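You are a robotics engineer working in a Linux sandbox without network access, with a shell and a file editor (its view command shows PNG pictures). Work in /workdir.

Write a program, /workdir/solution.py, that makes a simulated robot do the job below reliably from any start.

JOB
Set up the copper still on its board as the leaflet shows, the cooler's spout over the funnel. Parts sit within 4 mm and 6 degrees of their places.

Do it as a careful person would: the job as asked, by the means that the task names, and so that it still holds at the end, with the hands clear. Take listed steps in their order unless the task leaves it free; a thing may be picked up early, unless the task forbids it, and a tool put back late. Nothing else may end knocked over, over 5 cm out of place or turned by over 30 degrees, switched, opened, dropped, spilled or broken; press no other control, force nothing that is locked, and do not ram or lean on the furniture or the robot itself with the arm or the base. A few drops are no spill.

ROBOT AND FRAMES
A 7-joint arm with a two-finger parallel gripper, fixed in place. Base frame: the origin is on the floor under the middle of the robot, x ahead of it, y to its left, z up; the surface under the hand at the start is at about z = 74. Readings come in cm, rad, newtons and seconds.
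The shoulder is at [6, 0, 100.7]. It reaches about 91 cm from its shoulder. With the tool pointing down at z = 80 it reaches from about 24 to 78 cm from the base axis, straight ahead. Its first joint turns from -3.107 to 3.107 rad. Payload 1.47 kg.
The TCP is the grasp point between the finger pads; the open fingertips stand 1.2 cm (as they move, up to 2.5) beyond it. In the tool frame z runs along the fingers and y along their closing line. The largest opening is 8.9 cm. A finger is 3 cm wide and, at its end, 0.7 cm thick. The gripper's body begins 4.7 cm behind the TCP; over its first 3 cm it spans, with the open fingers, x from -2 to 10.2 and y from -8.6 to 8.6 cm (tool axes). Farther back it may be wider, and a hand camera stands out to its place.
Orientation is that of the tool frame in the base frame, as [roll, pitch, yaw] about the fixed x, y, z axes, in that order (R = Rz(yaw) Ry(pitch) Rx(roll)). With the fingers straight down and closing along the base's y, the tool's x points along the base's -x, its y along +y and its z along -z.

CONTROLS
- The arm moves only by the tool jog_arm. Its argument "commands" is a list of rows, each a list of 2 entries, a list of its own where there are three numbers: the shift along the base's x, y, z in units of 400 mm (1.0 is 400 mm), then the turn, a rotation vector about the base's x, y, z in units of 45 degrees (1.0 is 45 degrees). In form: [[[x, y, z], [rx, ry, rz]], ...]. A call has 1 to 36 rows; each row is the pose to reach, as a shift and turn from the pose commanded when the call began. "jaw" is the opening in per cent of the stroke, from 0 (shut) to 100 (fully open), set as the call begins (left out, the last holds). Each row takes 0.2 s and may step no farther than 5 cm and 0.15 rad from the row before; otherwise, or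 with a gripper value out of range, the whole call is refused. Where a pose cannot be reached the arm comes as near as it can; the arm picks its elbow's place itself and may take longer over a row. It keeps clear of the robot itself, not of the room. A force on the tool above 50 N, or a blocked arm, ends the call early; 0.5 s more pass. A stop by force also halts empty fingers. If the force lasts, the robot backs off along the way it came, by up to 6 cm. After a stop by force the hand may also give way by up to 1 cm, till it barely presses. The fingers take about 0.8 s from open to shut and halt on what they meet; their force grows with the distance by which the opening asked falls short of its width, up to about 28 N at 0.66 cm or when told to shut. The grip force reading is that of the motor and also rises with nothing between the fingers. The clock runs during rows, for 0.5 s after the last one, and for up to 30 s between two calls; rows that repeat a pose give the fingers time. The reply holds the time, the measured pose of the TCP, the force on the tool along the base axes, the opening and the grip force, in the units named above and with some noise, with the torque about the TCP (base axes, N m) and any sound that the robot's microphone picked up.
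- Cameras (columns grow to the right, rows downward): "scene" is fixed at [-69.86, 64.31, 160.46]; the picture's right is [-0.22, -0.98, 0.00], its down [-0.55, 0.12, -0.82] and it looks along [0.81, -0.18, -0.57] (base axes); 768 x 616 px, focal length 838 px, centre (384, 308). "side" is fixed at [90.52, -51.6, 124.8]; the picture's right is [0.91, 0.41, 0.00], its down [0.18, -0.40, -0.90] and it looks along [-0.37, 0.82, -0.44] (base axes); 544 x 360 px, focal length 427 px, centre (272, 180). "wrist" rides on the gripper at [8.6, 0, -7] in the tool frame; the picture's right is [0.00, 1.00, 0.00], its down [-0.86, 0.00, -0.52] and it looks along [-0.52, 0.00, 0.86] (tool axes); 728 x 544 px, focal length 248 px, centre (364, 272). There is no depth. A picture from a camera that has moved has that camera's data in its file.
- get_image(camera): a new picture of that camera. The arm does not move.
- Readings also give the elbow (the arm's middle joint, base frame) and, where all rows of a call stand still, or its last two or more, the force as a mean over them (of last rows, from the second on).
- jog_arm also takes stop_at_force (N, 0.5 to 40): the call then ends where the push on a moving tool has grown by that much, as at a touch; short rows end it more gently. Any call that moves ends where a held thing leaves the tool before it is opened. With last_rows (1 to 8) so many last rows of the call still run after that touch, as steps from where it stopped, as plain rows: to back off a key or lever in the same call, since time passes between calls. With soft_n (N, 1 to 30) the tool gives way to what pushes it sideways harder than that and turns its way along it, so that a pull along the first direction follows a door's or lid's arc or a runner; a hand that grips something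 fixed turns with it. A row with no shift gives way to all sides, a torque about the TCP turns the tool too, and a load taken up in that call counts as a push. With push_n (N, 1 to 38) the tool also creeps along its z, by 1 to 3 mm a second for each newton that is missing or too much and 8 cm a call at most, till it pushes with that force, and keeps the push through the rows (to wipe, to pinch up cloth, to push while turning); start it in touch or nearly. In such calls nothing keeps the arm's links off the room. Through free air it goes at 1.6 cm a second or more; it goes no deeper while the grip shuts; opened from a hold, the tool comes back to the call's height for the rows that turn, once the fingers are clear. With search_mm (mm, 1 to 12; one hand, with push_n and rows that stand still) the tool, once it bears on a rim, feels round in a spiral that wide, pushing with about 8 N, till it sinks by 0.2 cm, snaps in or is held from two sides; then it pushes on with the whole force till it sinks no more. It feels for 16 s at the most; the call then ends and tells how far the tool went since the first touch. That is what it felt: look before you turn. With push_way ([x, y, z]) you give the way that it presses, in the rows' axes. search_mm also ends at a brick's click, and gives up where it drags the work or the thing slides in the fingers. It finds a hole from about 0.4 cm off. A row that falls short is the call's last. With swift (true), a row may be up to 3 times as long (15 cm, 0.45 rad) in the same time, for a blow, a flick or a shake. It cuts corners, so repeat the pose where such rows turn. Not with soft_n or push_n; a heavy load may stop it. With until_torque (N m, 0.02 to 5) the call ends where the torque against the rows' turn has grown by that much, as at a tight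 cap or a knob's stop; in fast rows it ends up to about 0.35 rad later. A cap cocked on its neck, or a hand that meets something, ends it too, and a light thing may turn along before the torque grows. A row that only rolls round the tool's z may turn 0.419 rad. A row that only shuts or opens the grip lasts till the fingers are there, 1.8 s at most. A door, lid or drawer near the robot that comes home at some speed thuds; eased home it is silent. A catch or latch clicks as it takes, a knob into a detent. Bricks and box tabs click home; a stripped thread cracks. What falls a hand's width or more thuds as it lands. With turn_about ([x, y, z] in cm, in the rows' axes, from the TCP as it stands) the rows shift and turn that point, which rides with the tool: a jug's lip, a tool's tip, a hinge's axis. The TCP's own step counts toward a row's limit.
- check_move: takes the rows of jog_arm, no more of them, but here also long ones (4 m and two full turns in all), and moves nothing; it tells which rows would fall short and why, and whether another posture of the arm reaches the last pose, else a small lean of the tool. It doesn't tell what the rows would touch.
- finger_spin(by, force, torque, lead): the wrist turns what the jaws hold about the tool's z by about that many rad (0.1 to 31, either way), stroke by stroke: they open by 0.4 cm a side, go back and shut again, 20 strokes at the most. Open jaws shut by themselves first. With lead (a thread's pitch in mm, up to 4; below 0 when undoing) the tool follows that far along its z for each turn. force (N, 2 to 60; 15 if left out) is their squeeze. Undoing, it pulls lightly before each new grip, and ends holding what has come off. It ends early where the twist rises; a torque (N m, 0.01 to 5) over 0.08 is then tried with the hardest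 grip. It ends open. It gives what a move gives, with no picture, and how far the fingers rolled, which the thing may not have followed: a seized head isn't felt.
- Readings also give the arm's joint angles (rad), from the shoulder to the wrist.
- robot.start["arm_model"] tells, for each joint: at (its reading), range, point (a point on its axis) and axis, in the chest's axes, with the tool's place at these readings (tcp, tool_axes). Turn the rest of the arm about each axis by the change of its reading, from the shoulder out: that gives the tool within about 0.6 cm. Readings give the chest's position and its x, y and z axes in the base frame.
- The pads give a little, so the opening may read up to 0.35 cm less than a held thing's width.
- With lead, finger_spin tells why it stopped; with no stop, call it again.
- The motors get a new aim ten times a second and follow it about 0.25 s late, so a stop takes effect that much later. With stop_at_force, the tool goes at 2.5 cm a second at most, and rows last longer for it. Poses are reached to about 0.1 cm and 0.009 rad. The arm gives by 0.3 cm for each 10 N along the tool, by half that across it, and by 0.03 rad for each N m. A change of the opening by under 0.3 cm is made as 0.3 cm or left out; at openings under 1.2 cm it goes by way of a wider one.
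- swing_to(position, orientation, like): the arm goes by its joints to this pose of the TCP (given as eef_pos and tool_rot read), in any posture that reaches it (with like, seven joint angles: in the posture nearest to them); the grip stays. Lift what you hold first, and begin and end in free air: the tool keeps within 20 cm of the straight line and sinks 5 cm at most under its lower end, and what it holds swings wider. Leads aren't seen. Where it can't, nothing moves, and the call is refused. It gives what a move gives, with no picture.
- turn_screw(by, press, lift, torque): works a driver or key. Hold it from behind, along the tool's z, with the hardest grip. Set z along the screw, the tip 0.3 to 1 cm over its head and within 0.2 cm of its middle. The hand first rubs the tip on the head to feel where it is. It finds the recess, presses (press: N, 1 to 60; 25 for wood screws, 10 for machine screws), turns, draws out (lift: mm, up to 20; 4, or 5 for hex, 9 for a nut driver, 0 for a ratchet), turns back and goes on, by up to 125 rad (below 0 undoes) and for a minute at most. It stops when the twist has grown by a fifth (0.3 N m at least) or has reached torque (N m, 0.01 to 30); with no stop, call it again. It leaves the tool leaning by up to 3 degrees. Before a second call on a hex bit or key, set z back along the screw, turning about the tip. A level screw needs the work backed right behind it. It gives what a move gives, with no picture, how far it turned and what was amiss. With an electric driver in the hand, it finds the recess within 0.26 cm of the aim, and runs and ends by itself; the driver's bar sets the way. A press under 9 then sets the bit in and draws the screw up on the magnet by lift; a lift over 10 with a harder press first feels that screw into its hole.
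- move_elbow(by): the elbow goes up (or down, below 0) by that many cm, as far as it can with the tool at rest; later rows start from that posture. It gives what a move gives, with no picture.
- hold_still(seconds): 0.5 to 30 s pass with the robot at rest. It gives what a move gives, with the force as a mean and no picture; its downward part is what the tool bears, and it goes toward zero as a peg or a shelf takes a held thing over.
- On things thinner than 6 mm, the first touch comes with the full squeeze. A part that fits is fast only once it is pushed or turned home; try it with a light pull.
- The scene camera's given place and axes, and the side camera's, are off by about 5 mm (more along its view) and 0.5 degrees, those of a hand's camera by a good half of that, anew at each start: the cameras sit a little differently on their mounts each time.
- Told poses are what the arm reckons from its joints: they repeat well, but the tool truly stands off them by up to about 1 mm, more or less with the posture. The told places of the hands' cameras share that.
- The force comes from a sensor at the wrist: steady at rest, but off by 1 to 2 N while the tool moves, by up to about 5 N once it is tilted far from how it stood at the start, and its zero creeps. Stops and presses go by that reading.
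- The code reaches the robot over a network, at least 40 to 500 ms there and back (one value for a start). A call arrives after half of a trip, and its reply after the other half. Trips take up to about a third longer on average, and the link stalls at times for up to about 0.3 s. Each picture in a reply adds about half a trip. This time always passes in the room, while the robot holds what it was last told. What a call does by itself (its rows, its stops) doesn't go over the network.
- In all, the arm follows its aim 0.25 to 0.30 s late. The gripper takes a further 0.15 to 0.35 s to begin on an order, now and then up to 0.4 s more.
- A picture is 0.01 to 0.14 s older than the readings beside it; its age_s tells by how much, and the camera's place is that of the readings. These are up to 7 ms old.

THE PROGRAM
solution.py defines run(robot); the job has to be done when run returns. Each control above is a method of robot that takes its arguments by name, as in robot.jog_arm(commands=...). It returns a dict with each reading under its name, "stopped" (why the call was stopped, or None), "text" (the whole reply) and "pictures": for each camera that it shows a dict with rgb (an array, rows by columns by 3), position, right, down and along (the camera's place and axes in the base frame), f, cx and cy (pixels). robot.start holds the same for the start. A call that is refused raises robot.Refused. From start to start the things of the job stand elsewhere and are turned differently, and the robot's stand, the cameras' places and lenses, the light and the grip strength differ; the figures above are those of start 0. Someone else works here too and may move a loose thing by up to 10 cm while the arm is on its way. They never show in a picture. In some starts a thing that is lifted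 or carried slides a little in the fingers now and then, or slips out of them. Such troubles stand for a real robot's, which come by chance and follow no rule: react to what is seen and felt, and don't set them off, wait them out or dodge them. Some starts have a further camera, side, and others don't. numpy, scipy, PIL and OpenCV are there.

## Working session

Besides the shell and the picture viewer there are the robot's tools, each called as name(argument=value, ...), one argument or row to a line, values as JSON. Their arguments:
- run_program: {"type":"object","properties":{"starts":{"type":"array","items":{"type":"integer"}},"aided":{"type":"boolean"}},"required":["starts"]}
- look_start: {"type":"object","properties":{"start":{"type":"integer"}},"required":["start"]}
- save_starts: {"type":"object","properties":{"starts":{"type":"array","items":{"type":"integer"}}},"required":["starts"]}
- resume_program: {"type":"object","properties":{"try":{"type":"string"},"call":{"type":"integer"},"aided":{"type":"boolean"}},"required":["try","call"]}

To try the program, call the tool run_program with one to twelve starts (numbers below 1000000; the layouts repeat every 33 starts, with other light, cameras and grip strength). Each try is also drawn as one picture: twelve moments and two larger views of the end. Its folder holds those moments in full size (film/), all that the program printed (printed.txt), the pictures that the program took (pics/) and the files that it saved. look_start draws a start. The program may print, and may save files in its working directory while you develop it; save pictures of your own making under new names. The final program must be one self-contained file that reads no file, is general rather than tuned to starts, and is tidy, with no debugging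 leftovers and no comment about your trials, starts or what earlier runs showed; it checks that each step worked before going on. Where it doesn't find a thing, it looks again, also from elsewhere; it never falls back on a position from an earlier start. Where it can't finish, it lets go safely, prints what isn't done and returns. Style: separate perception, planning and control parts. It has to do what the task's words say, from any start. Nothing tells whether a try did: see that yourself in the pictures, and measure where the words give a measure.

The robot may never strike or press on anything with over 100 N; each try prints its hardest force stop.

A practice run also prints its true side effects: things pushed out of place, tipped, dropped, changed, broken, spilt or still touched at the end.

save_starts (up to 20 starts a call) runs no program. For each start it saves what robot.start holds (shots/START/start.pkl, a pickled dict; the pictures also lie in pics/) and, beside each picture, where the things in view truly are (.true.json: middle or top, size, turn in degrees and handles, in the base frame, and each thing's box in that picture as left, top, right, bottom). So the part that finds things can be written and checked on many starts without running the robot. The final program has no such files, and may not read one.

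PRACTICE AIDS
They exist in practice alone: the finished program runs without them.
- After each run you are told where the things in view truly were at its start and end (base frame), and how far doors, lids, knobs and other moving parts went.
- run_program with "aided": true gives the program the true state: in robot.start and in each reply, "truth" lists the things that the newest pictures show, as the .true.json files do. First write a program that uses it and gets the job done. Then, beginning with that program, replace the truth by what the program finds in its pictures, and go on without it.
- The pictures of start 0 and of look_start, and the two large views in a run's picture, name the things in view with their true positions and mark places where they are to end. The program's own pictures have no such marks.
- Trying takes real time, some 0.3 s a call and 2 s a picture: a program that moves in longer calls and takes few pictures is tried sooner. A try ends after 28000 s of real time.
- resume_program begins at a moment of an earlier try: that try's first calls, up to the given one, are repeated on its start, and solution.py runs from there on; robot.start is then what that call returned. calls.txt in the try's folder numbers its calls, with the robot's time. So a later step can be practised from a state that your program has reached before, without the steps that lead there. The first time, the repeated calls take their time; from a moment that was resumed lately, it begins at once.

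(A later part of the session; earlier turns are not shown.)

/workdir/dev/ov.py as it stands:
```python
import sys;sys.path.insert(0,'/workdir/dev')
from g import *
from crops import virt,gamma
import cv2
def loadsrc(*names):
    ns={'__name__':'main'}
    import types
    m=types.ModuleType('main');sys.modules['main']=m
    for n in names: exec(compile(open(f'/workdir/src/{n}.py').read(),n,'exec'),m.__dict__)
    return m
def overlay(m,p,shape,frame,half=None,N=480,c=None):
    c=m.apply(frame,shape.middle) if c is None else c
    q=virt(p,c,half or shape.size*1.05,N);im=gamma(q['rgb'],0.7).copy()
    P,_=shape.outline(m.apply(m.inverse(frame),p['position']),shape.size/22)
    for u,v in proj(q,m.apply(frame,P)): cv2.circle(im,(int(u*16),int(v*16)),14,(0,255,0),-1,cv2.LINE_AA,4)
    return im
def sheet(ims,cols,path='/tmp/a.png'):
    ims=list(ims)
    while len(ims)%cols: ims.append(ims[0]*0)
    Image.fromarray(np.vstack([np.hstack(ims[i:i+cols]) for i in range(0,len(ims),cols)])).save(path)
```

run_program(
  starts=[1012,1013,1014,1015,1016,1017,1018,1019,1020,1021,1022,1023],
)

```text
start 1012: the program ran to its end; ended at 600 s after 234 calls; force stops 0; side effects: none; picture: runs/031_start1012/film.png
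truly, at the start (base frame, cm): still board middle [60.5, 33.6, 75.1], turned -45.0 degrees; spirit burner middle [35.2, 65.3, 76.1], turned -25.0 degrees; wick holder middle [36.9, 46.2, 75.7], turned 43.0 degrees; iron stand middle [55.9, 64.1, 77.9], turned 138.0 degrees; clay heat dish middle [16.7, 59.6, 75.0], turned -123.0 degrees; still pot middle [28.2, 39.4, 78.2], turned 65.0 degrees; herb column middle [44.4, 27.8, 76.9], turned -41.0 degrees; lavender basket middle [53.8, 23.0, 77.0], turned 53.0 degrees; onion helmet middle [61.6, 12.6, 77.7], turned -22.0 degrees; collecting flask middle [57.8, 0.8, 76.8], turned -76.0 degrees; enamel funnel middle [49.9, 9.6, 75.9], turned 10.0 degrees; cooler pedestal middle [84.4, 12.9, 78.6], turned -110.0 degrees; cooler bucket middle [74.3, 6.3, 78.3], turned -45.0 degrees; cooling coil middle [68.3, -3.4, 79.8], turned -55.0 degrees; swan neck pipe middle [83.6, -2.7, 80.1], turned -135.0 degrees; dial thermometer middle [37.3, 17.7, 75.7], turned -4.0 degrees
truly, at the end (base frame, cm): still board middle [60.5, 33.6, 75.1], turned -45.0 degrees; spirit burner middle [51.7, 42.5, 77.7], turned -39.0 degrees; wick holder middle [51.6, 42.6, 80.1], turned 28.0 degrees; iron stand middle [51.7, 42.5, 79.5], turned 135.0 degrees; clay heat dish middle [51.8, 42.5, 83.8], turned -125.0 degrees; still pot middle [51.6, 42.4, 88.0], turned 50.0 degrees; herb column middle [51.6, 42.4, 93.9], turned -11.0 degrees; lavender basket middle [51.6, 42.4, 95.6], turned 64.0 degrees; onion helmet middle [51.7, 42.4, 99.3], turned 1.0 degrees; collecting flask middle [71.6, 22.5, 78.4], turned -76.0 degrees; enamel funnel middle [71.7, 22.5, 81.6], turned 10.0 degrees; cooler pedestal middle [65.5, 28.6, 80.2], turned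 -110.0 degrees; cooler bucket middle [67.0, 26.8, 88.5], turned -48.0 degrees; cooling coil middle [65.4, 28.5, 91.1], turned -25.0 degrees; swan neck pipe middle [58.6, 35.5, 101.4], turned -45.0 degrees; dial thermometer middle [51.7, 42.4, 106.5], turned -34.0 degrees
Setback: not where it was: the pot.
Setback: the arm did not get through (stopped in row 6: the held thing left the tool; the commanded pose is now the measured one).
The still is set up.

start 1013: the program ran to its end; ended at 662 s after 241 calls; force stops 0; side effects: none; picture: runs/031_start1013/film.png
truly, at the start (base frame, cm): still board middle [61.9, -8.9, 75.1], turned -12.0 degrees; spirit burner middle [35.7, -13.6, 76.1], turned -12.0 degrees; wick holder middle [24.9, 16.3, 75.7], turned -51.0 degrees; iron stand middle [56.5, 14.7, 77.9], turned 143.0 degrees; clay heat dish middle [35.6, 23.7, 75.0], turned -5.0 degrees; still pot middle [32.3, 7.2, 78.2], turned -90.0 degrees; herb column middle [30.7, -31.6, 76.9], turned 74.0 degrees; lavender basket middle [58.7, -29.0, 77.0], turned 124.0 degrees; onion helmet middle [42.9, -29.5, 77.7], turned 116.0 degrees; collecting flask middle [33.6, -23.1, 76.8], turned 90.0 degrees; enamel funnel middle [29.4, -5.2, 75.9], turned 73.0 degrees; cooler pedestal middle [57.7, -41.4, 78.6], turned 54.0 degrees; cooler bucket middle [40.8, -43.0, 78.3], turned -89.0 degrees; cooling coil middle [30.1, -53.1, 79.8], turned 164.0 degrees; swan neck pipe middle [42.2, -61.0, 80.1], turned 180.0 degrees; dial thermometer middle [26.3, -23.7, 75.7], turned -66.0 degrees
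truly, at the end (base frame, cm): still board middle [61.9, -8.9, 75.1], turned -12.0 degrees; spirit burner middle [49.8, -6.1, 77.7], turned 64.0 degrees; wick holder middle [49.9, -6.1, 80.1], turned -168.0 degrees; iron stand middle [49.8, -6.1, 79.5], turned 168.0 degrees; clay heat dish middle [49.8, -6.1, 83.8], turned -31.0 degrees; still pot middle [49.7, -6.2, 88.0], turned -114.0 degrees; herb column middle [49.7, -6.2, 93.9], turned 107.0 degrees; lavender basket middle [49.7, -6.1, 95.6], turned 161.0 degrees; onion helmet middle [49.8, -6.2, 99.3], turned 151.0 degrees; collecting flask middle [77.4, -12.2, 78.4], turned 123.0 degrees; enamel funnel middle [77.3, -12.3, 81.6], turned 145.0 degrees; cooler pedestal middle [68.9, -10.4, 80.2], turned 87.0 degrees; cooler bucket middle [71.1, -10.7, 88.5], turned -11.0 degrees; cooling coil middle [68.9, -10.3, 91.1], turned -148.0 degrees; swan neck pipe middle [59.3, -8.2, 101.4], turned -12.0 degrees; dial thermometer middle [49.6, -6.2, 106.5], turned 11.0 degrees
Setback: the arm did not get through (stopped in row 7: the held thing left the tool; the commanded pose is now the measured one).
The still is set up.

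start 1014: the program ran to its end; ended at 678 s after 239 calls; force stops 0; side effects: none; picture: runs/031_start1014/film.png
truly, at the start (base frame, cm): still board middle [57.3, -14.2, 75.1], turned -92.0 degrees; spirit burner middle [41.8, 1.8, 76.1], turned -67.0 degrees; wick holder middle [32.3, -0.3, 75.7], turned -73.0 degrees; iron stand middle [71.1, 16.6, 77.9], turned -142.0 degrees; clay heat dish middle [51.6, 31.5, 75.0], turned -177.0 degrees; still pot middle [35.8, 14.6, 78.2], turned -71.0 degrees; herb column middle [43.5, -11.3, 76.9], turned 53.0 degrees; lavender basket middle [31.7, -40.6, 77.0], turned -65.0 degrees; onion helmet middle [31.6, -29.9, 77.7], turned 104.0 degrees; collecting flask middle [42.9, -24.5, 76.8], turned -15.0 degrees; enamel funnel middle [32.8, -19.7, 75.4], turned -138.0 degrees; cooler pedestal middle [62.3, -43.9, 78.6], turned -49.0 degrees; cooler bucket middle [45.4, -43.9, 78.3], turned -158.0 degrees; cooling coil middle [39.7, -64.5, 79.8], turned 70.0 degrees; swan neck pipe middle [47.2, -56.0, 80.1], turned 180.0 degrees; dial thermometer middle [50.0, 10.6, 75.7], turned 108.0 degrees
truly, at the end (base frame, cm): still board middle [57.3, -14.2, 75.1], turned -92.0 degrees; spirit burner middle [57.8, -1.7, 77.7], turned -69.0 degrees; wick holder middle [57.8, -1.7, 80.1], turned 15.0 degrees; iron stand middle [57.8, -1.8, 79.5], turned 178.0 degrees; clay heat dish middle [57.8, -1.7, 83.8], turned 150.0 degrees; still pot middle [57.8, -1.7, 88.0], turned -103.0 degrees; herb column middle [57.8, -1.8, 93.9], turned 66.0 degrees; lavender basket middle [57.7, -1.7, 95.6], turned -7.0 degrees; onion helmet middle [57.8, -1.7, 99.3], turned 147.0 degrees; collecting flask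 middle [56.9, -29.9, 78.4], turned -18.0 degrees; enamel funnel middle [57.0, -30.0, 81.6], turned -56.0 degrees; cooler pedestal middle [57.2, -21.3, 80.2], turned -35.0 degrees; cooler bucket middle [57.1, -23.6, 88.5], turned -91.0 degrees; cooling coil middle [57.2, -21.3, 91.1], turned 114.0 degrees; swan neck pipe middle [57.6, -11.5, 101.4], turned -91.0 degrees; dial thermometer middle [57.8, -1.7, 106.5], turned 32.0 degrees
Setback: the fingers missed the flask.
The still is set up.

start 1015: the program ran to its end; ended at 555 s after 201 calls; force stops 0; side effects: none; picture: runs/031_start1015/film.png
truly, at the start (base frame, cm): still board middle [23.2, 56.3, 75.1], turned 1.0 degrees; spirit burner middle [-8.2, 58.5, 76.1], turned -68.0 degrees; wick holder middle [-1.4, 58.7, 75.7], turned 147.0 degrees; iron stand middle [-1.0, 71.8, 77.9], turned -89.0 degrees; clay heat dish middle [-21.9, 62.4, 75.0], turned 82.0 degrees; still pot middle [3.9, 36.3, 78.2], turned -17.0 degrees; herb column middle [20.9, 42.5, 76.9], turned 13.0 degrees; lavender basket middle [17.5, 69.2, 77.0], turned 152.0 degrees; onion helmet middle [43.6, 35.1, 77.7], turned -123.0 degrees; collecting flask middle [33.0, 34.3, 76.8], turned 37.0 degrees; enamel funnel middle [32.4, 41.7, 75.9], turned 89.0 degrees; cooler pedestal middle [52.2, 66.1, 78.6], turned -175.0 degrees; cooler bucket middle [53.9, 49.1, 78.3], turned 0.0 degrees; cooling coil middle [55.8, 36.0, 79.8], turned 73.0 degrees; swan neck pipe middle [66.0, 47.2, 80.1], turned -90.0 degrees; dial thermometer middle [24.7, 35.4, 75.7], turned -93.0 degrees
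truly, at the end (base frame, cm): still board middle [23.2, 56.3, 75.1], turned 1.0 degrees; spirit burner middle [10.8, 56.1, 77.7], turned -80.0 degrees; wick holder middle [10.8, 56.2, 80.1], turned 104.0 degrees; iron stand middle [10.7, 56.0, 79.5], turned -89.0 degrees; clay heat dish middle [10.6, 56.0, 83.8], turned 84.0 degrees; still pot middle [10.8, 56.0, 88.0], turned -10.0 degrees; herb column middle [10.8, 56.0, 93.9], turned 29.0 degrees; lavender basket middle [10.9, 55.9, 95.6], turned 124.0 degrees; onion helmet middle [10.8, 56.0, 99.3], turned -76.0 degrees; collecting flask middle [38.9, 56.7, 78.4], turned 53.0 degrees; enamel funnel middle [39.0, 56.7, 81.6], turned 84.0 degrees; cooler pedestal middle [30.2, 56.6, 80.2], turned -173.0 degrees; cooler bucket middle [32.5, 56.6, 88.5], turned 2.0 degrees; cooling coil middle [30.3, 56.6, 91.1], turned 105.0 degrees; swan neck pipe middle [20.5, 56.3, 101.4], turned 2.0 degrees; dial thermometer middle [10.8, 56.0, 106.5], turned -61.0 degrees
The still is set up.

start 1016: the program ran to its end; ended at 619 s after 225 calls; force stops 0; side effects: none; picture: runs/031_start1016/film.png
truly, at the start (base frame, cm): still board middle [58.4, -28.0, 75.1], turned -93.0 degrees; spirit burner middle [44.4, 1.4, 76.1], turned 3.0 degrees; wick holder middle [29.8, -18.2, 75.8], turned 27.0 degrees; iron stand middle [61.4, 6.4, 77.9], turned 37.0 degrees; clay heat dish middle [38.9, 20.4, 75.0], turned -175.0 degrees; still pot middle [37.1, -8.9, 78.2], turned -90.0 degrees; herb column middle [44.1, -24.3, 76.9], turned -173.0 degrees; lavender basket middle [44.9, -36.2, 77.0], turned -95.0 degrees; onion helmet middle [42.8, -45.3, 77.7], turned 80.0 degrees; collecting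 flask middle [30.5, -44.9, 76.8], turned -9.0 degrees; enamel funnel middle [34.6, -37.9, 75.9], turned -5.0 degrees; cooler pedestal middle [66.0, -62.6, 78.6], turned 0.0 degrees; cooler bucket middle [48.7, -59.5, 78.3], turned -97.0 degrees; cooling coil middle [34.3, -57.1, 79.8], turned 126.0 degrees; swan neck pipe middle [47.2, -71.0, 80.1], turned 180.0 degrees; dial thermometer middle [36.9, -25.3, 75.7], turned -145.0 degrees
truly, at the end (base frame, cm): still board middle [58.4, -28.0, 75.1], turned -93.0 degrees; spirit burner middle [59.1, -15.6, 77.7], turned -62.0 degrees; wick holder middle [59.1, -15.6, 80.1], turned 8.0 degrees; iron stand middle [59.0, -15.5, 79.5], turned 88.0 degrees; clay heat dish middle [59.1, -15.4, 83.8], turned 63.0 degrees; still pot middle [59.1, -15.6, 88.0], turned -93.0 degrees; herb column middle [59.0, -15.6, 93.9], turned -160.0 degrees; lavender basket middle [58.9, -15.6, 95.6], turned -65.0 degrees; onion helmet middle [59.0, -15.6, 99.3], turned 111.0 degrees; collecting flask middle [57.6, -43.8, 78.4], turned -12.0 degrees; enamel funnel middle [57.6, -43.7, 81.6], turned 8.0 degrees; cooler pedestal middle [58.0, -35.1, 80.2], turned 12.0 degrees; cooler bucket middle [57.9, -37.4, 88.5], turned -93.0 degrees; cooling coil middle [58.0, -35.1, 91.1], turned 154.0 degrees; swan neck pipe middle [58.5, -25.3, 101.4], turned -93.0 degrees; dial thermometer middle [59.0, -15.6, 106.5], turned 148.0 degrees
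The still is set up.

start 1017: the program ran to its end; ended at 709 s after 244 calls; force stops 0; side effects: none; picture: runs/031_start1017/film.png
truly, at the start (base frame, cm): still board middle [53.4, 33.6, 75.1], turned -45.0 degrees; spirit burner middle [40.8, 27.1, 76.1], turned 48.0 degrees; wick holder middle [25.8, 29.8, 75.7], turned 5.0 degrees; iron stand middle [31.7, 68.1, 77.9], turned -141.0 degrees; clay heat dish middle [11.0, 62.3, 75.0], turned -69.0 degrees; still pot middle [17.9, 40.5, 78.2], turned -56.0 degrees; herb column middle [30.2, 53.1, 76.9], turned 153.0 degrees; lavender basket middle [46.2, 21.9, 77.0], turned -38.0 degrees; onion helmet middle [51.9, 12.1, 77.7], turned 53.0 degrees; collecting flask middle [50.3, 1.0, 76.8], turned 21.0 degrees; enamel funnel middle [41.1, 13.4, 75.4], turned 6.0 degrees; cooler pedestal middle [79.2, 19.6, 78.6], turned -84.0 degrees; cooler bucket middle [70.1, 7.8, 78.3], turned -56.0 degrees; cooling coil middle [60.4, -3.0, 79.8], turned 108.0 degrees; swan neck pipe middle [76.5, -2.7, 80.1], turned -135.0 degrees; dial thermometer middle [32.5, 17.0, 75.7], turned 149.0 degrees
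truly, at the end (base frame, cm): still board middle [53.4, 33.6, 75.1], turned -45.0 degrees; spirit burner middle [44.7, 42.5, 77.7], turned 108.0 degrees; wick holder middle [44.7, 42.6, 80.1], turned -10.0 degrees; iron stand middle [44.6, 42.5, 79.5], turned -135.0 degrees; clay heat dish middle [44.6, 42.4, 83.8], turned -114.0 degrees; still pot middle [44.5, 42.4, 88.0], turned -85.0 degrees; herb column middle [44.5, 42.4, 93.9], turned 138.0 degrees; lavender basket middle [44.5, 42.4, 95.6], turned -24.0 degrees; onion helmet middle [44.5, 42.4, 99.3], turned 83.0 degrees; collecting flask middle [64.5, 22.5, 78.4], turned 21.0 degrees; enamel funnel middle [64.6, 22.5, 81.6], turned 36.0 degrees; cooler pedestal middle [58.3, 28.7, 80.2], turned -85.0 degrees; cooler bucket middle [60.0, 27.1, 88.5], turned -45.0 degrees; cooling coil middle [58.4, 28.8, 91.1], turned 137.0 degrees; swan neck pipe middle [51.4, 35.6, 101.4], turned -44.0 degrees; dial thermometer middle [44.4, 42.4, 106.5], turned 164.0 degrees
The still is set up.

start 1018: the program ran to its end; ended at 570 s after 202 calls; force stops 0; side effects: none; picture: runs/031_start1018/film.png
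truly, at the start (base frame, cm): still board middle [52.4, -19.3, 75.1], turned -90.0 degrees; spirit burner middle [38.9, -12.3, 76.1], turned 127.0 degrees; wick holder middle [31.6, -23.5, 75.7], turned 134.0 degrees; iron stand middle [59.0, 11.1, 77.9], turned -99.0 degrees; clay heat dish middle [35.8, 21.9, 75.0], turned 12.0 degrees; still pot middle [32.5, 1.5, 78.2], turned -83.0 degrees; herb column middle [39.2, -21.1, 76.9], turned 78.0 degrees; lavender basket middle [36.7, -33.6, 77.0], turned -91.0 degrees; onion helmet middle [26.6, -32.7, 77.7], turned -106.0 degrees; collecting flask middle [36.5, -75.6, 76.8], turned 59.0 degrees; enamel funnel middle [31.1, -14.6, 75.9], turned -83.0 degrees; cooler pedestal middle [55.9, -46.8, 78.6], turned 158.0 degrees; cooler bucket middle [43.5, -52.3, 78.3], turned -81.0 degrees; cooling coil middle [29.3, -52.1, 79.8], turned 98.0 degrees; swan neck pipe middle [42.2, -66.0, 80.1], turned 180.0 degrees; dial thermometer middle [40.9, -41.3, 75.7], turned 167.0 degrees
truly, at the end (base frame, cm): still board middle [52.4, -19.3, 75.1], turned -90.0 degrees; spirit burner middle [52.4, -6.8, 77.7], turned -173.0 degrees; wick holder middle [52.4, -6.9, 80.1], turned 120.0 degrees; iron stand middle [52.3, -6.8, 79.5], turned -90.0 degrees; clay heat dish middle [52.2, -6.8, 83.8], turned -79.0 degrees; still pot middle [52.4, -6.8, 88.0], turned -94.0 degrees; herb column middle [52.3, -6.8, 93.9], turned 90.0 degrees; lavender basket middle [52.2, -6.7, 95.6], turned -60.0 degrees; onion helmet middle [52.3, -6.8, 99.3], turned -60.0 degrees; collecting flask middle [52.5, -35.0, 78.4], turned 85.0 degrees; enamel funnel middle [52.5, -35.0, 81.6], turned -113.0 degrees; cooler pedestal middle [52.5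, -26.4, 80.2], turned 175.0 degrees; cooler bucket middle [52.5, -28.8, 88.5], turned -90.0 degrees; cooling coil middle [52.5, -26.4, 91.1], turned 133.0 degrees; swan neck pipe middle [52.4, -16.6, 101.4], turned -89.0 degrees; dial thermometer middle [52.3, -6.8, 106.5], turned 167.0 degrees
The still is set up.

start 1019: the program ran to its end; ended at 526 s after 207 calls; force stops 0; side effects: none; picture: runs/031_start1019/film.png
truly, at the start (base frame, cm): still board middle [60.4, -25.2, 75.1], turned -84.0 degrees; spirit burner middle [40.9, -11.0, 76.1], turned 178.0 degrees; wick holder middle [32.5, -33.5, 75.7], turned 69.0 degrees; iron stand middle [74.7, 5.5, 77.9], turned -98.0 degrees; clay heat dish middle [51.5, 18.9, 75.0], turned -122.0 degrees; still pot middle [35.6, 0.5, 78.2], turned -102.0 degrees; herb column middle [44.0, -19.2, 76.9], turned -82.0 degrees; lavender basket middle [39.8, -31.0, 77.0], turned 165.0 degrees; onion helmet middle [40.6, -41.5, 77.7], turned -87.0 degrees; collecting flask middle [32.2, -39.7, 76.8], turned -99.0 degrees; enamel funnel middle [29.3, -16.0, 75.9], turned -60.0 degrees; cooler pedestal middle [68.7, -55.9, 78.6], turned -119.0 degrees; cooler bucket middle [49.2, -55.7, 78.3], turned 94.0 degrees; cooling coil middle [35.9, -52.5, 79.8], turned -131.0 degrees; swan neck pipe middle [47.2, -66.0, 80.1], turned 180.0 degrees; dial thermometer middle [57.4, -0.5, 75.7], turned -28.0 degrees
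truly, at the end (base frame, cm): still board middle [60.4, -25.2, 75.1], turned -84.0 degrees; spirit burner middle [59.2, -12.9, 77.7], turned -146.0 degrees; wick holder middle [59.2, -12.9, 80.1], turned 134.0 degrees; iron stand middle [59.2, -12.7, 79.5], turned -174.0 degrees; clay heat dish middle [59.2, -12.7, 83.8], turned -175.0 degrees; still pot middle [59.3, -12.7, 88.0], turned -111.0 degrees; herb column middle [59.2, -12.7, 93.9], turned -61.0 degrees; lavender basket middle [59.2, -12.6, 95.6], turned -159.0 degrees; onion helmet middle [59.3, -12.7, 99.3], turned -52.0 degrees; collecting flask middle [62.1, -40.8, 78.4], turned -94.0 degrees; enamel funnel middle [62.2, -40.8, 81.6], turned -106.0 degrees; cooler pedestal middle [61.2, -32.1, 80.2], turned -98.0 degrees; cooler bucket middle [61.5, -34.5, 88.5], turned -83.0 degrees; cooling coil middle [61.2, -32.2, 91.1], turned -95.0 degrees; swan neck pipe middle [60.3, -22.5, 101.4], turned -84.0 degrees; dial thermometer middle [59.3, -12.8, 106.5], turned -142.0 degrees
The still is set up.

start 1020: the program ran to its end; ended at 815 s after 314 calls; force stops 0; side effects: none; picture: runs/031_start1020/film.png
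truly, at the start (base frame, cm): still board middle [61.9, 29.9, 75.1], turned 140.0 degrees; spirit burner middle [40.4, 28.2, 76.1], turned -125.0 degrees; wick holder middle [37.3, 34.7, 75.7], turned 141.0 degrees; iron stand middle [40.6, 53.6, 77.9], turned -149.0 degrees; clay heat dish middle [13.6, 44.8, 75.0], turned -129.0 degrees; still pot middle [26.1, 31.5, 78.2], turned -46.0 degrees; herb column middle [46.7, 20.5, 76.9], turned 88.0 degrees; lavender basket middle [46.1, 4.9, 77.0], turned -9.0 degrees; onion helmet middle [57.5, 13.4, 77.7], turned -44.0 degrees; collecting flask middle [61.0, 2.3, 76.8], turned -44.0 degrees; enamel funnel middle [52.6, -2.3, 75.9], turned 60.0 degrees; cooler pedestal middle [87.6, 6.9, 78.6], turned 0.0 degrees; cooler bucket middle [74.7, -1.7, 78.3], turned -44.0 degrees; cooling coil middle [92.3, -16.9, 79.8], turned -68.0 degrees; swan neck pipe middle [83.6, -9.7, 80.1], turned -135.0 degrees; dial thermometer middle [37.2, 21.9, 75.7], turned 53.0 degrees
truly, at the end (base frame, cm): still board middle [61.9, 29.9, 75.1], turned 140.0 degrees; spirit burner middle [71.5, 21.8, 77.7], turned 165.0 degrees; iron stand middle [71.5, 21.8, 79.5], turned -130.0 degrees; clay heat dish middle [71.5, 21.8, 83.8], turned -95.0 degrees; still pot middle [71.5, 21.8, 88.0], turned -83.0 degrees; herb column middle [71.4, 21.8, 93.9], turned 78.0 degrees; lavender basket middle [71.4, 21.7, 95.6], turned 7.0 degrees; onion helmet middle [71.5, 21.8, 99.3], turned -39.0 degrees; collecting flask middle [49.8, 40.0, 78.4], turned -26.0 degrees; enamel funnel middle [49.8, 39.9, 81.6], turned 110.0 degrees; cooler pedestal middle [56.6, 34.4, 80.2], turned 42.0 degrees; cooler bucket middle [54.9, 35.8, 88.5],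 turned 140.0 degrees; cooling coil middle [56.8, 34.3, 91.1], turned -17.0 degrees; swan neck pipe middle [64.2, 28.0, 101.4], turned 140.0 degrees; dial thermometer middle [71.6, 21.8, 106.5], turned 13.0 degrees
Setback: the arm did not get through (stopped in row 6: the held thing left the tool; the commanded pose is now the measured one).
Setback: the arm did not get through (stopped in row 6: the held thing left the tool; the commanded pose is now the measured one).
Setback: the flask does not go into its place.
The still is set up.

start 1021: the program ran to its end; ended at 584 s after 237 calls; force stops 0; side effects: none; picture: runs/031_start1021/film.png
truly, at the start (base frame, cm): still board middle [61.8, 28.1, 75.1], turned -53.0 degrees; spirit burner middle [37.9, 22.5, 76.1], turned -54.0 degrees; wick holder middle [33.3, 45.7, 75.7], turned -160.0 degrees; iron stand middle [43.4, 53.8, 77.9], turned 83.0 degrees; clay heat dish middle [19.6, 48.9, 75.0], turned -67.0 degrees; still pot middle [27.6, 29.1, 78.2], turned -67.0 degrees; herb column middle [45.0, 17.8, 76.9], turned -113.0 degrees; lavender basket middle [57.1, 11.9, 77.0], turned -47.0 degrees; onion helmet middle [63.0, 4.1, 77.7], turned -57.0 degrees; collecting flask middle [54.2, -1.8, 76.8], turned 61.0 degrees; enamel funnel middle [48.6, 6.7, 75.9], turned -98.0 degrees; cooler pedestal middle [87.1, 10.0, 78.6], turned -166.0 degrees; cooler bucket middle [76.4, -2.6, 78.3], turned -42.0 degrees; cooling coil middle [66.5, -8.5, 79.8], turned 56.0 degrees; swan neck pipe middle [83.6, -9.7, 80.1], turned -135.0 degrees; dial thermometer middle [34.7, 14.1, 75.7], turned 117.0 degrees
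truly, at the end (base frame, cm): still board middle [61.8, 28.1, 75.1], turned -53.0 degrees; spirit burner middle [54.4, 38.1, 77.7], turned 37.0 degrees; wick holder middle [54.4, 38.1, 80.1], turned 143.0 degrees; iron stand middle [54.3, 38.1, 79.5], turned 127.0 degrees; clay heat dish middle [54.2, 38.2, 83.8], turned -167.0 degrees; still pot middle [54.3, 38.1, 88.0], turned -87.0 degrees; herb column middle [54.3, 38.2, 93.9], turned -105.0 degrees; lavender basket middle [54.3, 38.2, 95.6], turned -25.0 degrees; onion helmet middle [54.3, 38.2, 99.3], turned -19.0 degrees; collecting flask middle [71.3, 15.7, 78.4], turned 68.0 degrees; enamel funnel middle [71.3, 15.6, 81.6], turned -60.0 degrees; cooler pedestal middle [66.1, 22.6, 80.2], turned -145.0 degrees; cooler bucket middle [67.5, 20.8, 88.5], turned -53.0 degrees; cooling coil middle [66.0, 22.6, 91.1], turned 93.0 degrees; swan neck pipe middle [60.2, 30.4, 101.4], turned -53.0 degrees; dial thermometer middle [54.5, 38.3, 106.5], turned 64.0 degrees
Setback: the burner has slipped.
The still is set up.

start 1022: the program ran to its end; ended at 1792 s after 539 calls; force stops 0; side effects: none; picture: runs/031_start1022/film.png
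truly, at the start (base frame, cm): still board middle [63.3, -34.8, 75.1], turned 88.0 degrees; spirit burner middle [35.9, -13.0, 76.1], turned -44.0 degrees; wick holder middle [48.5, -9.9, 75.7], turned 21.0 degrees; iron stand middle [63.7, 5.0, 77.9], turned -50.0 degrees; clay heat dish middle [39.4, 15.6, 75.0], turned -95.0 degrees; still pot middle [37.5, -1.7, 78.2], turned -89.0 degrees; herb column middle [37.8, -24.4, 76.9], turned -63.0 degrees; lavender basket middle [50.0, -30.9, 77.0], turned 139.0 degrees; onion helmet middle [31.6, -38.9, 77.7], turned -54.0 degrees; collecting flask middle [33.0, -51.2, 76.8], turned -102.0 degrees; enamel funnel middle [46.7, -42.9, 75.9], turned -75.0 degrees; cooler pedestal middle [65.7, -64.4, 78.6], turned 126.0 degrees; cooler bucket middle [45.4, -58.9, 78.3], turned -86.0 degrees; cooling coil middle [33.8, -60.6, 79.8], turned -176.0 degrees; swan neck pipe middle [47.2, -71.0, 80.1], turned 180.0 degrees; dial thermometer middle [49.3, -20.6, 75.7], turned 87.0 degrees
truly, at the end (base frame, cm): still board middle [63.3, -34.8, 75.1], turned 88.0 degrees; spirit burner middle [63.0, -47.4, 77.7], turned -136.0 degrees; wick holder middle [63.0, -47.4, 80.1], turned -146.0 degrees; iron stand middle [63.0, -47.3, 79.5], turned -2.0 degrees; clay heat dish middle [63.0, -47.3, 83.8], turned -38.0 degrees; still pot middle [63.0, -47.4, 88.0], turned -75.0 degrees; herb column middle [63.0, -47.4, 93.9], turned -76.0 degrees; lavender basket middle [63.0, -47.3, 95.6], turned 127.0 degrees; onion helmet middle [63.0, -47.4, 99.3], turned -33.0 degrees; collecting flask middle [63.8, -19.1, 78.4], turned -74.0 degrees; enamel funnel middle [63.8, -19.0, 81.6], turned -38.0 degrees; cooler pedestal middle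 [63.6, -27.7, 80.2], turned 136.0 degrees; cooler bucket middle [63.6, -25.4, 88.5], turned 88.0 degrees; cooling coil middle [43.2, -70.2, 77.8], turned -156.0 degrees; swan neck pipe middle [65.9, -42.0, 76.1], turned 20.0 degrees; dial thermometer middle [49.3, -20.6, 75.7], turned 87.0 degrees
Setback: the arm did not get through (stopped in row 18: the held thing left the tool; the commanded pose is now the measured one).
Setback: the pipe did not stay where it was put.
Setback: the coil cannot be reached.
Setback: the fingers missed the coil.
Stopped: the coil cannot be found.
Not done: coil, pipe, thermometer.

start 1023: the program ran to its end; ended at 521 s after 207 calls; force stops 0; side effects: none; picture: runs/031_start1023/film.png
truly, at the start (base frame, cm): still board middle [45.8, 45.3, 75.1], turned -48.0 degrees; spirit burner middle [17.9, 34.0, 76.1], turned 156.0 degrees; wick holder middle [36.1, 25.5, 75.7], turned 39.0 degrees; iron stand middle [31.4, 77.6, 77.9], turned -65.0 degrees; clay heat dish middle [15.7, 64.7, 75.0], turned -21.0 degrees; still pot middle [14.2, 45.6, 78.2], turned -45.0 degrees; herb column middle [32.9, 32.8, 76.9], turned -49.0 degrees; lavender basket middle [38.0, 17.2, 77.0], turned -133.0 degrees; onion helmet middle [45.3, 22.4, 77.7], turned -47.0 degrees; collecting flask middle [75.4, -3.5, 76.8], turned -42.0 degrees; enamel funnel middle [26.5, 38.9, 75.9], turned -89.0 degrees; cooler pedestal middle [73.3, 23.8, 78.6], turned -35.0 degrees; cooler bucket middle [60.2, 13.3, 78.3], turned -48.0 degrees; cooling coil middle [55.1, 0.9, 79.8], turned -20.0 degrees; swan neck pipe middle [69.5, 4.4, 80.1], turned -135.0 degrees; dial thermometer middle [23.6, 24.9, 75.7], turned 18.0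 degrees
truly, at the end (base frame, cm): still board middle [45.8, 45.3, 75.1], turned -48.0 degrees; spirit burner middle [37.5, 54.6, 77.7], turned 63.0 degrees; iron stand middle [37.3, 54.6, 79.5], turned -47.0 degrees; clay heat dish middle [37.3, 54.6, 83.8], turned -67.0 degrees; still pot middle [37.5, 54.6, 88.0], turned -67.0 degrees; herb column middle [37.5, 54.6, 93.9], turned -37.0 degrees; lavender basket middle [37.5, 54.6, 95.6], turned -106.0 degrees; onion helmet middle [37.5, 54.6, 99.3], turned -19.0 degrees; collecting flask middle [56.3, 33.5, 78.4], turned -14.0 degrees; enamel funnel middle [56.3, 33.5, 81.6], turned -131.0 degrees; cooler pedestal middle [50.5, 40.1, 80.2], turned -8.0 degrees; cooler bucket middle [52.2, 38.5, 88.5], turned -48.0 degrees; cooling coil middle [50.6, 40.2, 91.1], turned 23.0 degrees; swan neck pipe middle [44.1, 47.4, 101.4], turned -48.0 degrees; dial thermometer middle [37.6, 54.7, 106.5], turned 60.0 degrees
The still is set up.
```

View /workdir/runs/031_start1022/film.png

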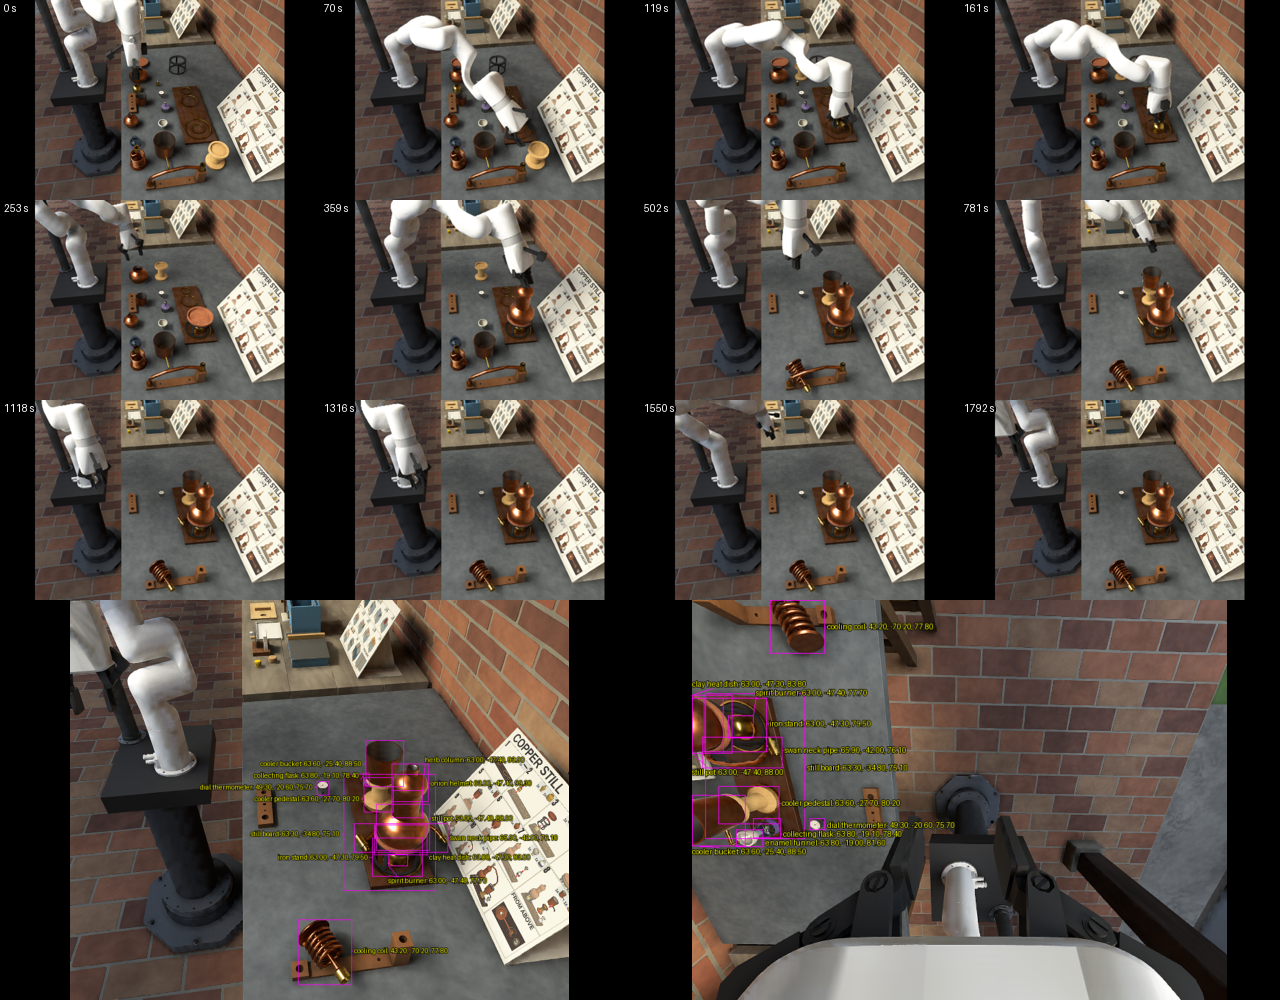

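```bash
cd /workdir; ls runs/031_start1022; cat dev/clean.py; head -3 runs/031_start1022/calls.txt; grep -n "left the tool\|sound\|thud" runs/031_start1022/calls.txt | cut -c1-250; ls runs/031_start1022/pics | grep png | tr '\n' ' '
```

```text
calls.txt
film
film.png
pics
printed.txt
solution.py
"pictures of a clean (hookless) run"
import sys,json,glob,os;sys.path.insert(0,'/workdir/dev')
from ov import *
np.set_printoptions(suppress=True,precision=2,linewidth=200)
m=loadsrc('a_head','b_shapes','c_hand','d_see','e_find','f_plan')
class Run:
    def __init__(s,run,survey=8):
        s.R=glob.glob('/workdir/runs/%s*'%run)[0];s.ids=sorted(int(os.path.basename(f)[:3]) for f in glob.glob(s.R+'/pics/*_wrist.json'))
        nom=pickle.load(open('/workdir/runs/026_start222/p001.pkl','rb'))['nominal'];s.w=w=m.Watch(np.eye(4),s.raw(0));w.mount.nominal=nom
        c=s.R+'/survey.pkl'
        if not os.path.exists(c):
            P=[s.pic(k,8.88) for k in s.ids[1:survey+1]];mid=m.from_polar([m.heading(P[1].eye-m.SHOULDER),55,74,0,0,0])[:3,3];w.find_all(P,mid)
            pickle.dump((w.things,w.mount.error,w.field,w.bench,w.certainty),open(c,'wb'))
        w.things,w.mount.error,w.field,w.bench,w.certainty=pickle.load(open(c,'rb'))
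    def raw(s,k):
        j=json.load(open(f'{s.R}/pics/{k:03d}_wrist.json'));j['rgb']=cv2.imread(f'{s.R}/pics/{k:03d}_wrist.png')[...,::-1].copy();return j
    def pic(s,k,opening):
        r=s.raw(k);return m.Picture(r,s.w.mount,m.camera_pose(r)@m.inverse(s.w.mount.nominal),opening)
if __name__=='__main__':
    r=Run(sys.argv[1]);print(r.w.mount.error,r.w.missing,{k:round(v,2) for k,v in r.w.certainty.items()})
1 1.4 s jog_arm
2 4.8 s swing_to
3 8.4 s jog_arm
000_scene.png 000_side.png 000_wrist.png 005_wrist.png 007_wrist.png 010_wrist.png 012_wrist.png 015_wrist.png 017_wrist.png 020_wrist.png 024_wrist.png 027_wrist.png 035_wrist.png 040_wrist.png 043_wrist.png 050_wrist.png 055_wrist.png 061_wrist.png 067_wrist.png 072_wrist.png 075_wrist.png 081_wrist.png 086_wrist.png 089_wrist.png 096_wrist.png 098_wrist.png 102_wrist.png 105_wrist.png 111_wrist.png 115_wrist.png 117_wrist.png 123_wrist.png 125_wrist.png 130_wrist.png 132_wrist.png 138_wrist.png 142_wrist.png 145_wrist.png 150_wrist.png 155_wrist.png 157_wrist.png 163_wrist.png 167_wrist.png 169_wrist.png 175_wrist.png 179_wrist.png 181_wrist.png 187_wrist.png 191_wrist.png 194_wrist.png 200_wrist.png 205_wrist.png 207_wrist.png 209_wrist.png 217_wrist.png 219_wrist.png 221_wrist.png 226_wrist.png 228_wrist.png 233_wrist.png 238_wrist.png 244_wrist.png 246_wrist.png 248_wrist.png 251_wrist.png 253_wrist.png 255_wrist.png 259_wrist.png 261_wrist.png 263_wrist.png 267_wrist.png 271_wrist.png 274_wrist.png 276_wrist.png 280_wrist.png 283_wrist.png 285_wrist.png 287_wrist.png 291_wrist.png 296_wrist.png 298_wrist.png 300_wrist.png 303_wrist.png 307_wrist.png 310_wrist.png 315_wrist.png 320_wrist.png 324_wrist.png 328_wrist.png 330_wrist.png 336_wrist.png 340_wrist.png 342_wrist.png 344_wrist.png 346_wrist.png 348_wrist.png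 351_wrist.png 355_wrist.png 357_wrist.png 359_wrist.png 361_wrist.png 363_wrist.png 365_wrist.png 367_wrist.png 370_wrist.png 373_wrist.png 376_wrist.png 381_wrist.png 383_wrist.png 385_wrist.png 387_wrist.png 389_wrist.png 392_wrist.png 394_wrist.png 396_wrist.png 398_wrist.png 401_wrist.png 403_wrist.png 405_wrist.png 407_wrist.png 409_wrist.png 415_wrist.png 420_wrist.png 422_wrist.png 424_wrist.png 426_wrist.png 430_wrist.png 434_wrist.png 438_wrist.png 440_wrist.png 444_wrist.png 446_wrist.png 450_wrist.png 452_wrist.png 454_wrist.png 456_wrist.png 459_wrist.png 461_wrist.png 463_wrist.png 465_wrist.png 467_wrist.png 471_wrist.png 474_wrist.png 476_wrist.png 482_wrist.png 484_wrist.png 486_wrist.png 490_wrist.png 492_wrist.png 494_wrist.png 496_wrist.png 498_wrist.png 500_wrist.png 503_wrist.png 505_wrist.png 507_wrist.png 509_wrist.png 511_wrist.png 516_wrist.png 521_wrist.png 524_wrist.png 526_wrist.png 528_wrist.png 532_wrist.png 536_wrist.png 540_wrist.png 544_wrist.png 546_wrist.png 549_wrist.png 551_wrist.png 553_wrist.png 555_wrist.png 557_wrist.png 559_wrist.png 561_wrist.png 563_wrist.png 565_wrist.png 567_wrist.png 569_wrist.png 573_wrist.png 579_wrist.png 581_wrist.png 583_wrist.png 585_wrist.png 589_wrist.png 592_wrist.png 
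```

```bash
cd /workdir; ls; ls dev; cmp solution.py dev/solution_cand2.py && echo same; wc -l src/*; ls -d */ | head -50
```

```text
build.sh
dev
pics
runs
shots
solution.py
src
start0
__pycache__
cal0.npy
cal0.py
cal8.npy
cal8.py
cen0.pkl
cfg.py
clean.py
crops.py
cstat.py
data.py
droptest.py
ed.py
ex.py
extra.py
g.py
hooks.py
ov.py
prof.py
raw.py
rectv.py
resume.py
show.py
showh.py
smap.py
solution_cand2.py
solution_safe1.py
src_bak1
src_bak2
src_bak3
src_bak4
src_bak5
src_bak6
src_bak7
src_bak8
src_bak9
t1.py
t10.py
t11.py
t12.py
t13.py
t14.py
t15.py
t16.py
t17.py
t18.py
t19.py
t2.py
t20.py
t21.py
t22.py
t23.py
t24.py
t3.py
t4.py
t5.py
t6.py
t7.py
t8.py
t9.py
tih.py
tih2.py
tih3.py
tih4.py
tinhand.py
tplan.py
tr.py
truthhooks.py
tsearch.py
tview.py
x_dish.py
x_survey.py
same
   362 src/a_head.py
   291 src/b_shapes.py
   163 src/c_hand.py
   393 src/d_see.py
   390 src/e_find.py
   514 src/f_plan.py
   536 src/g_control.py
  2649 total
dev/
pics/
runs/
shots/
src/
start0/
```

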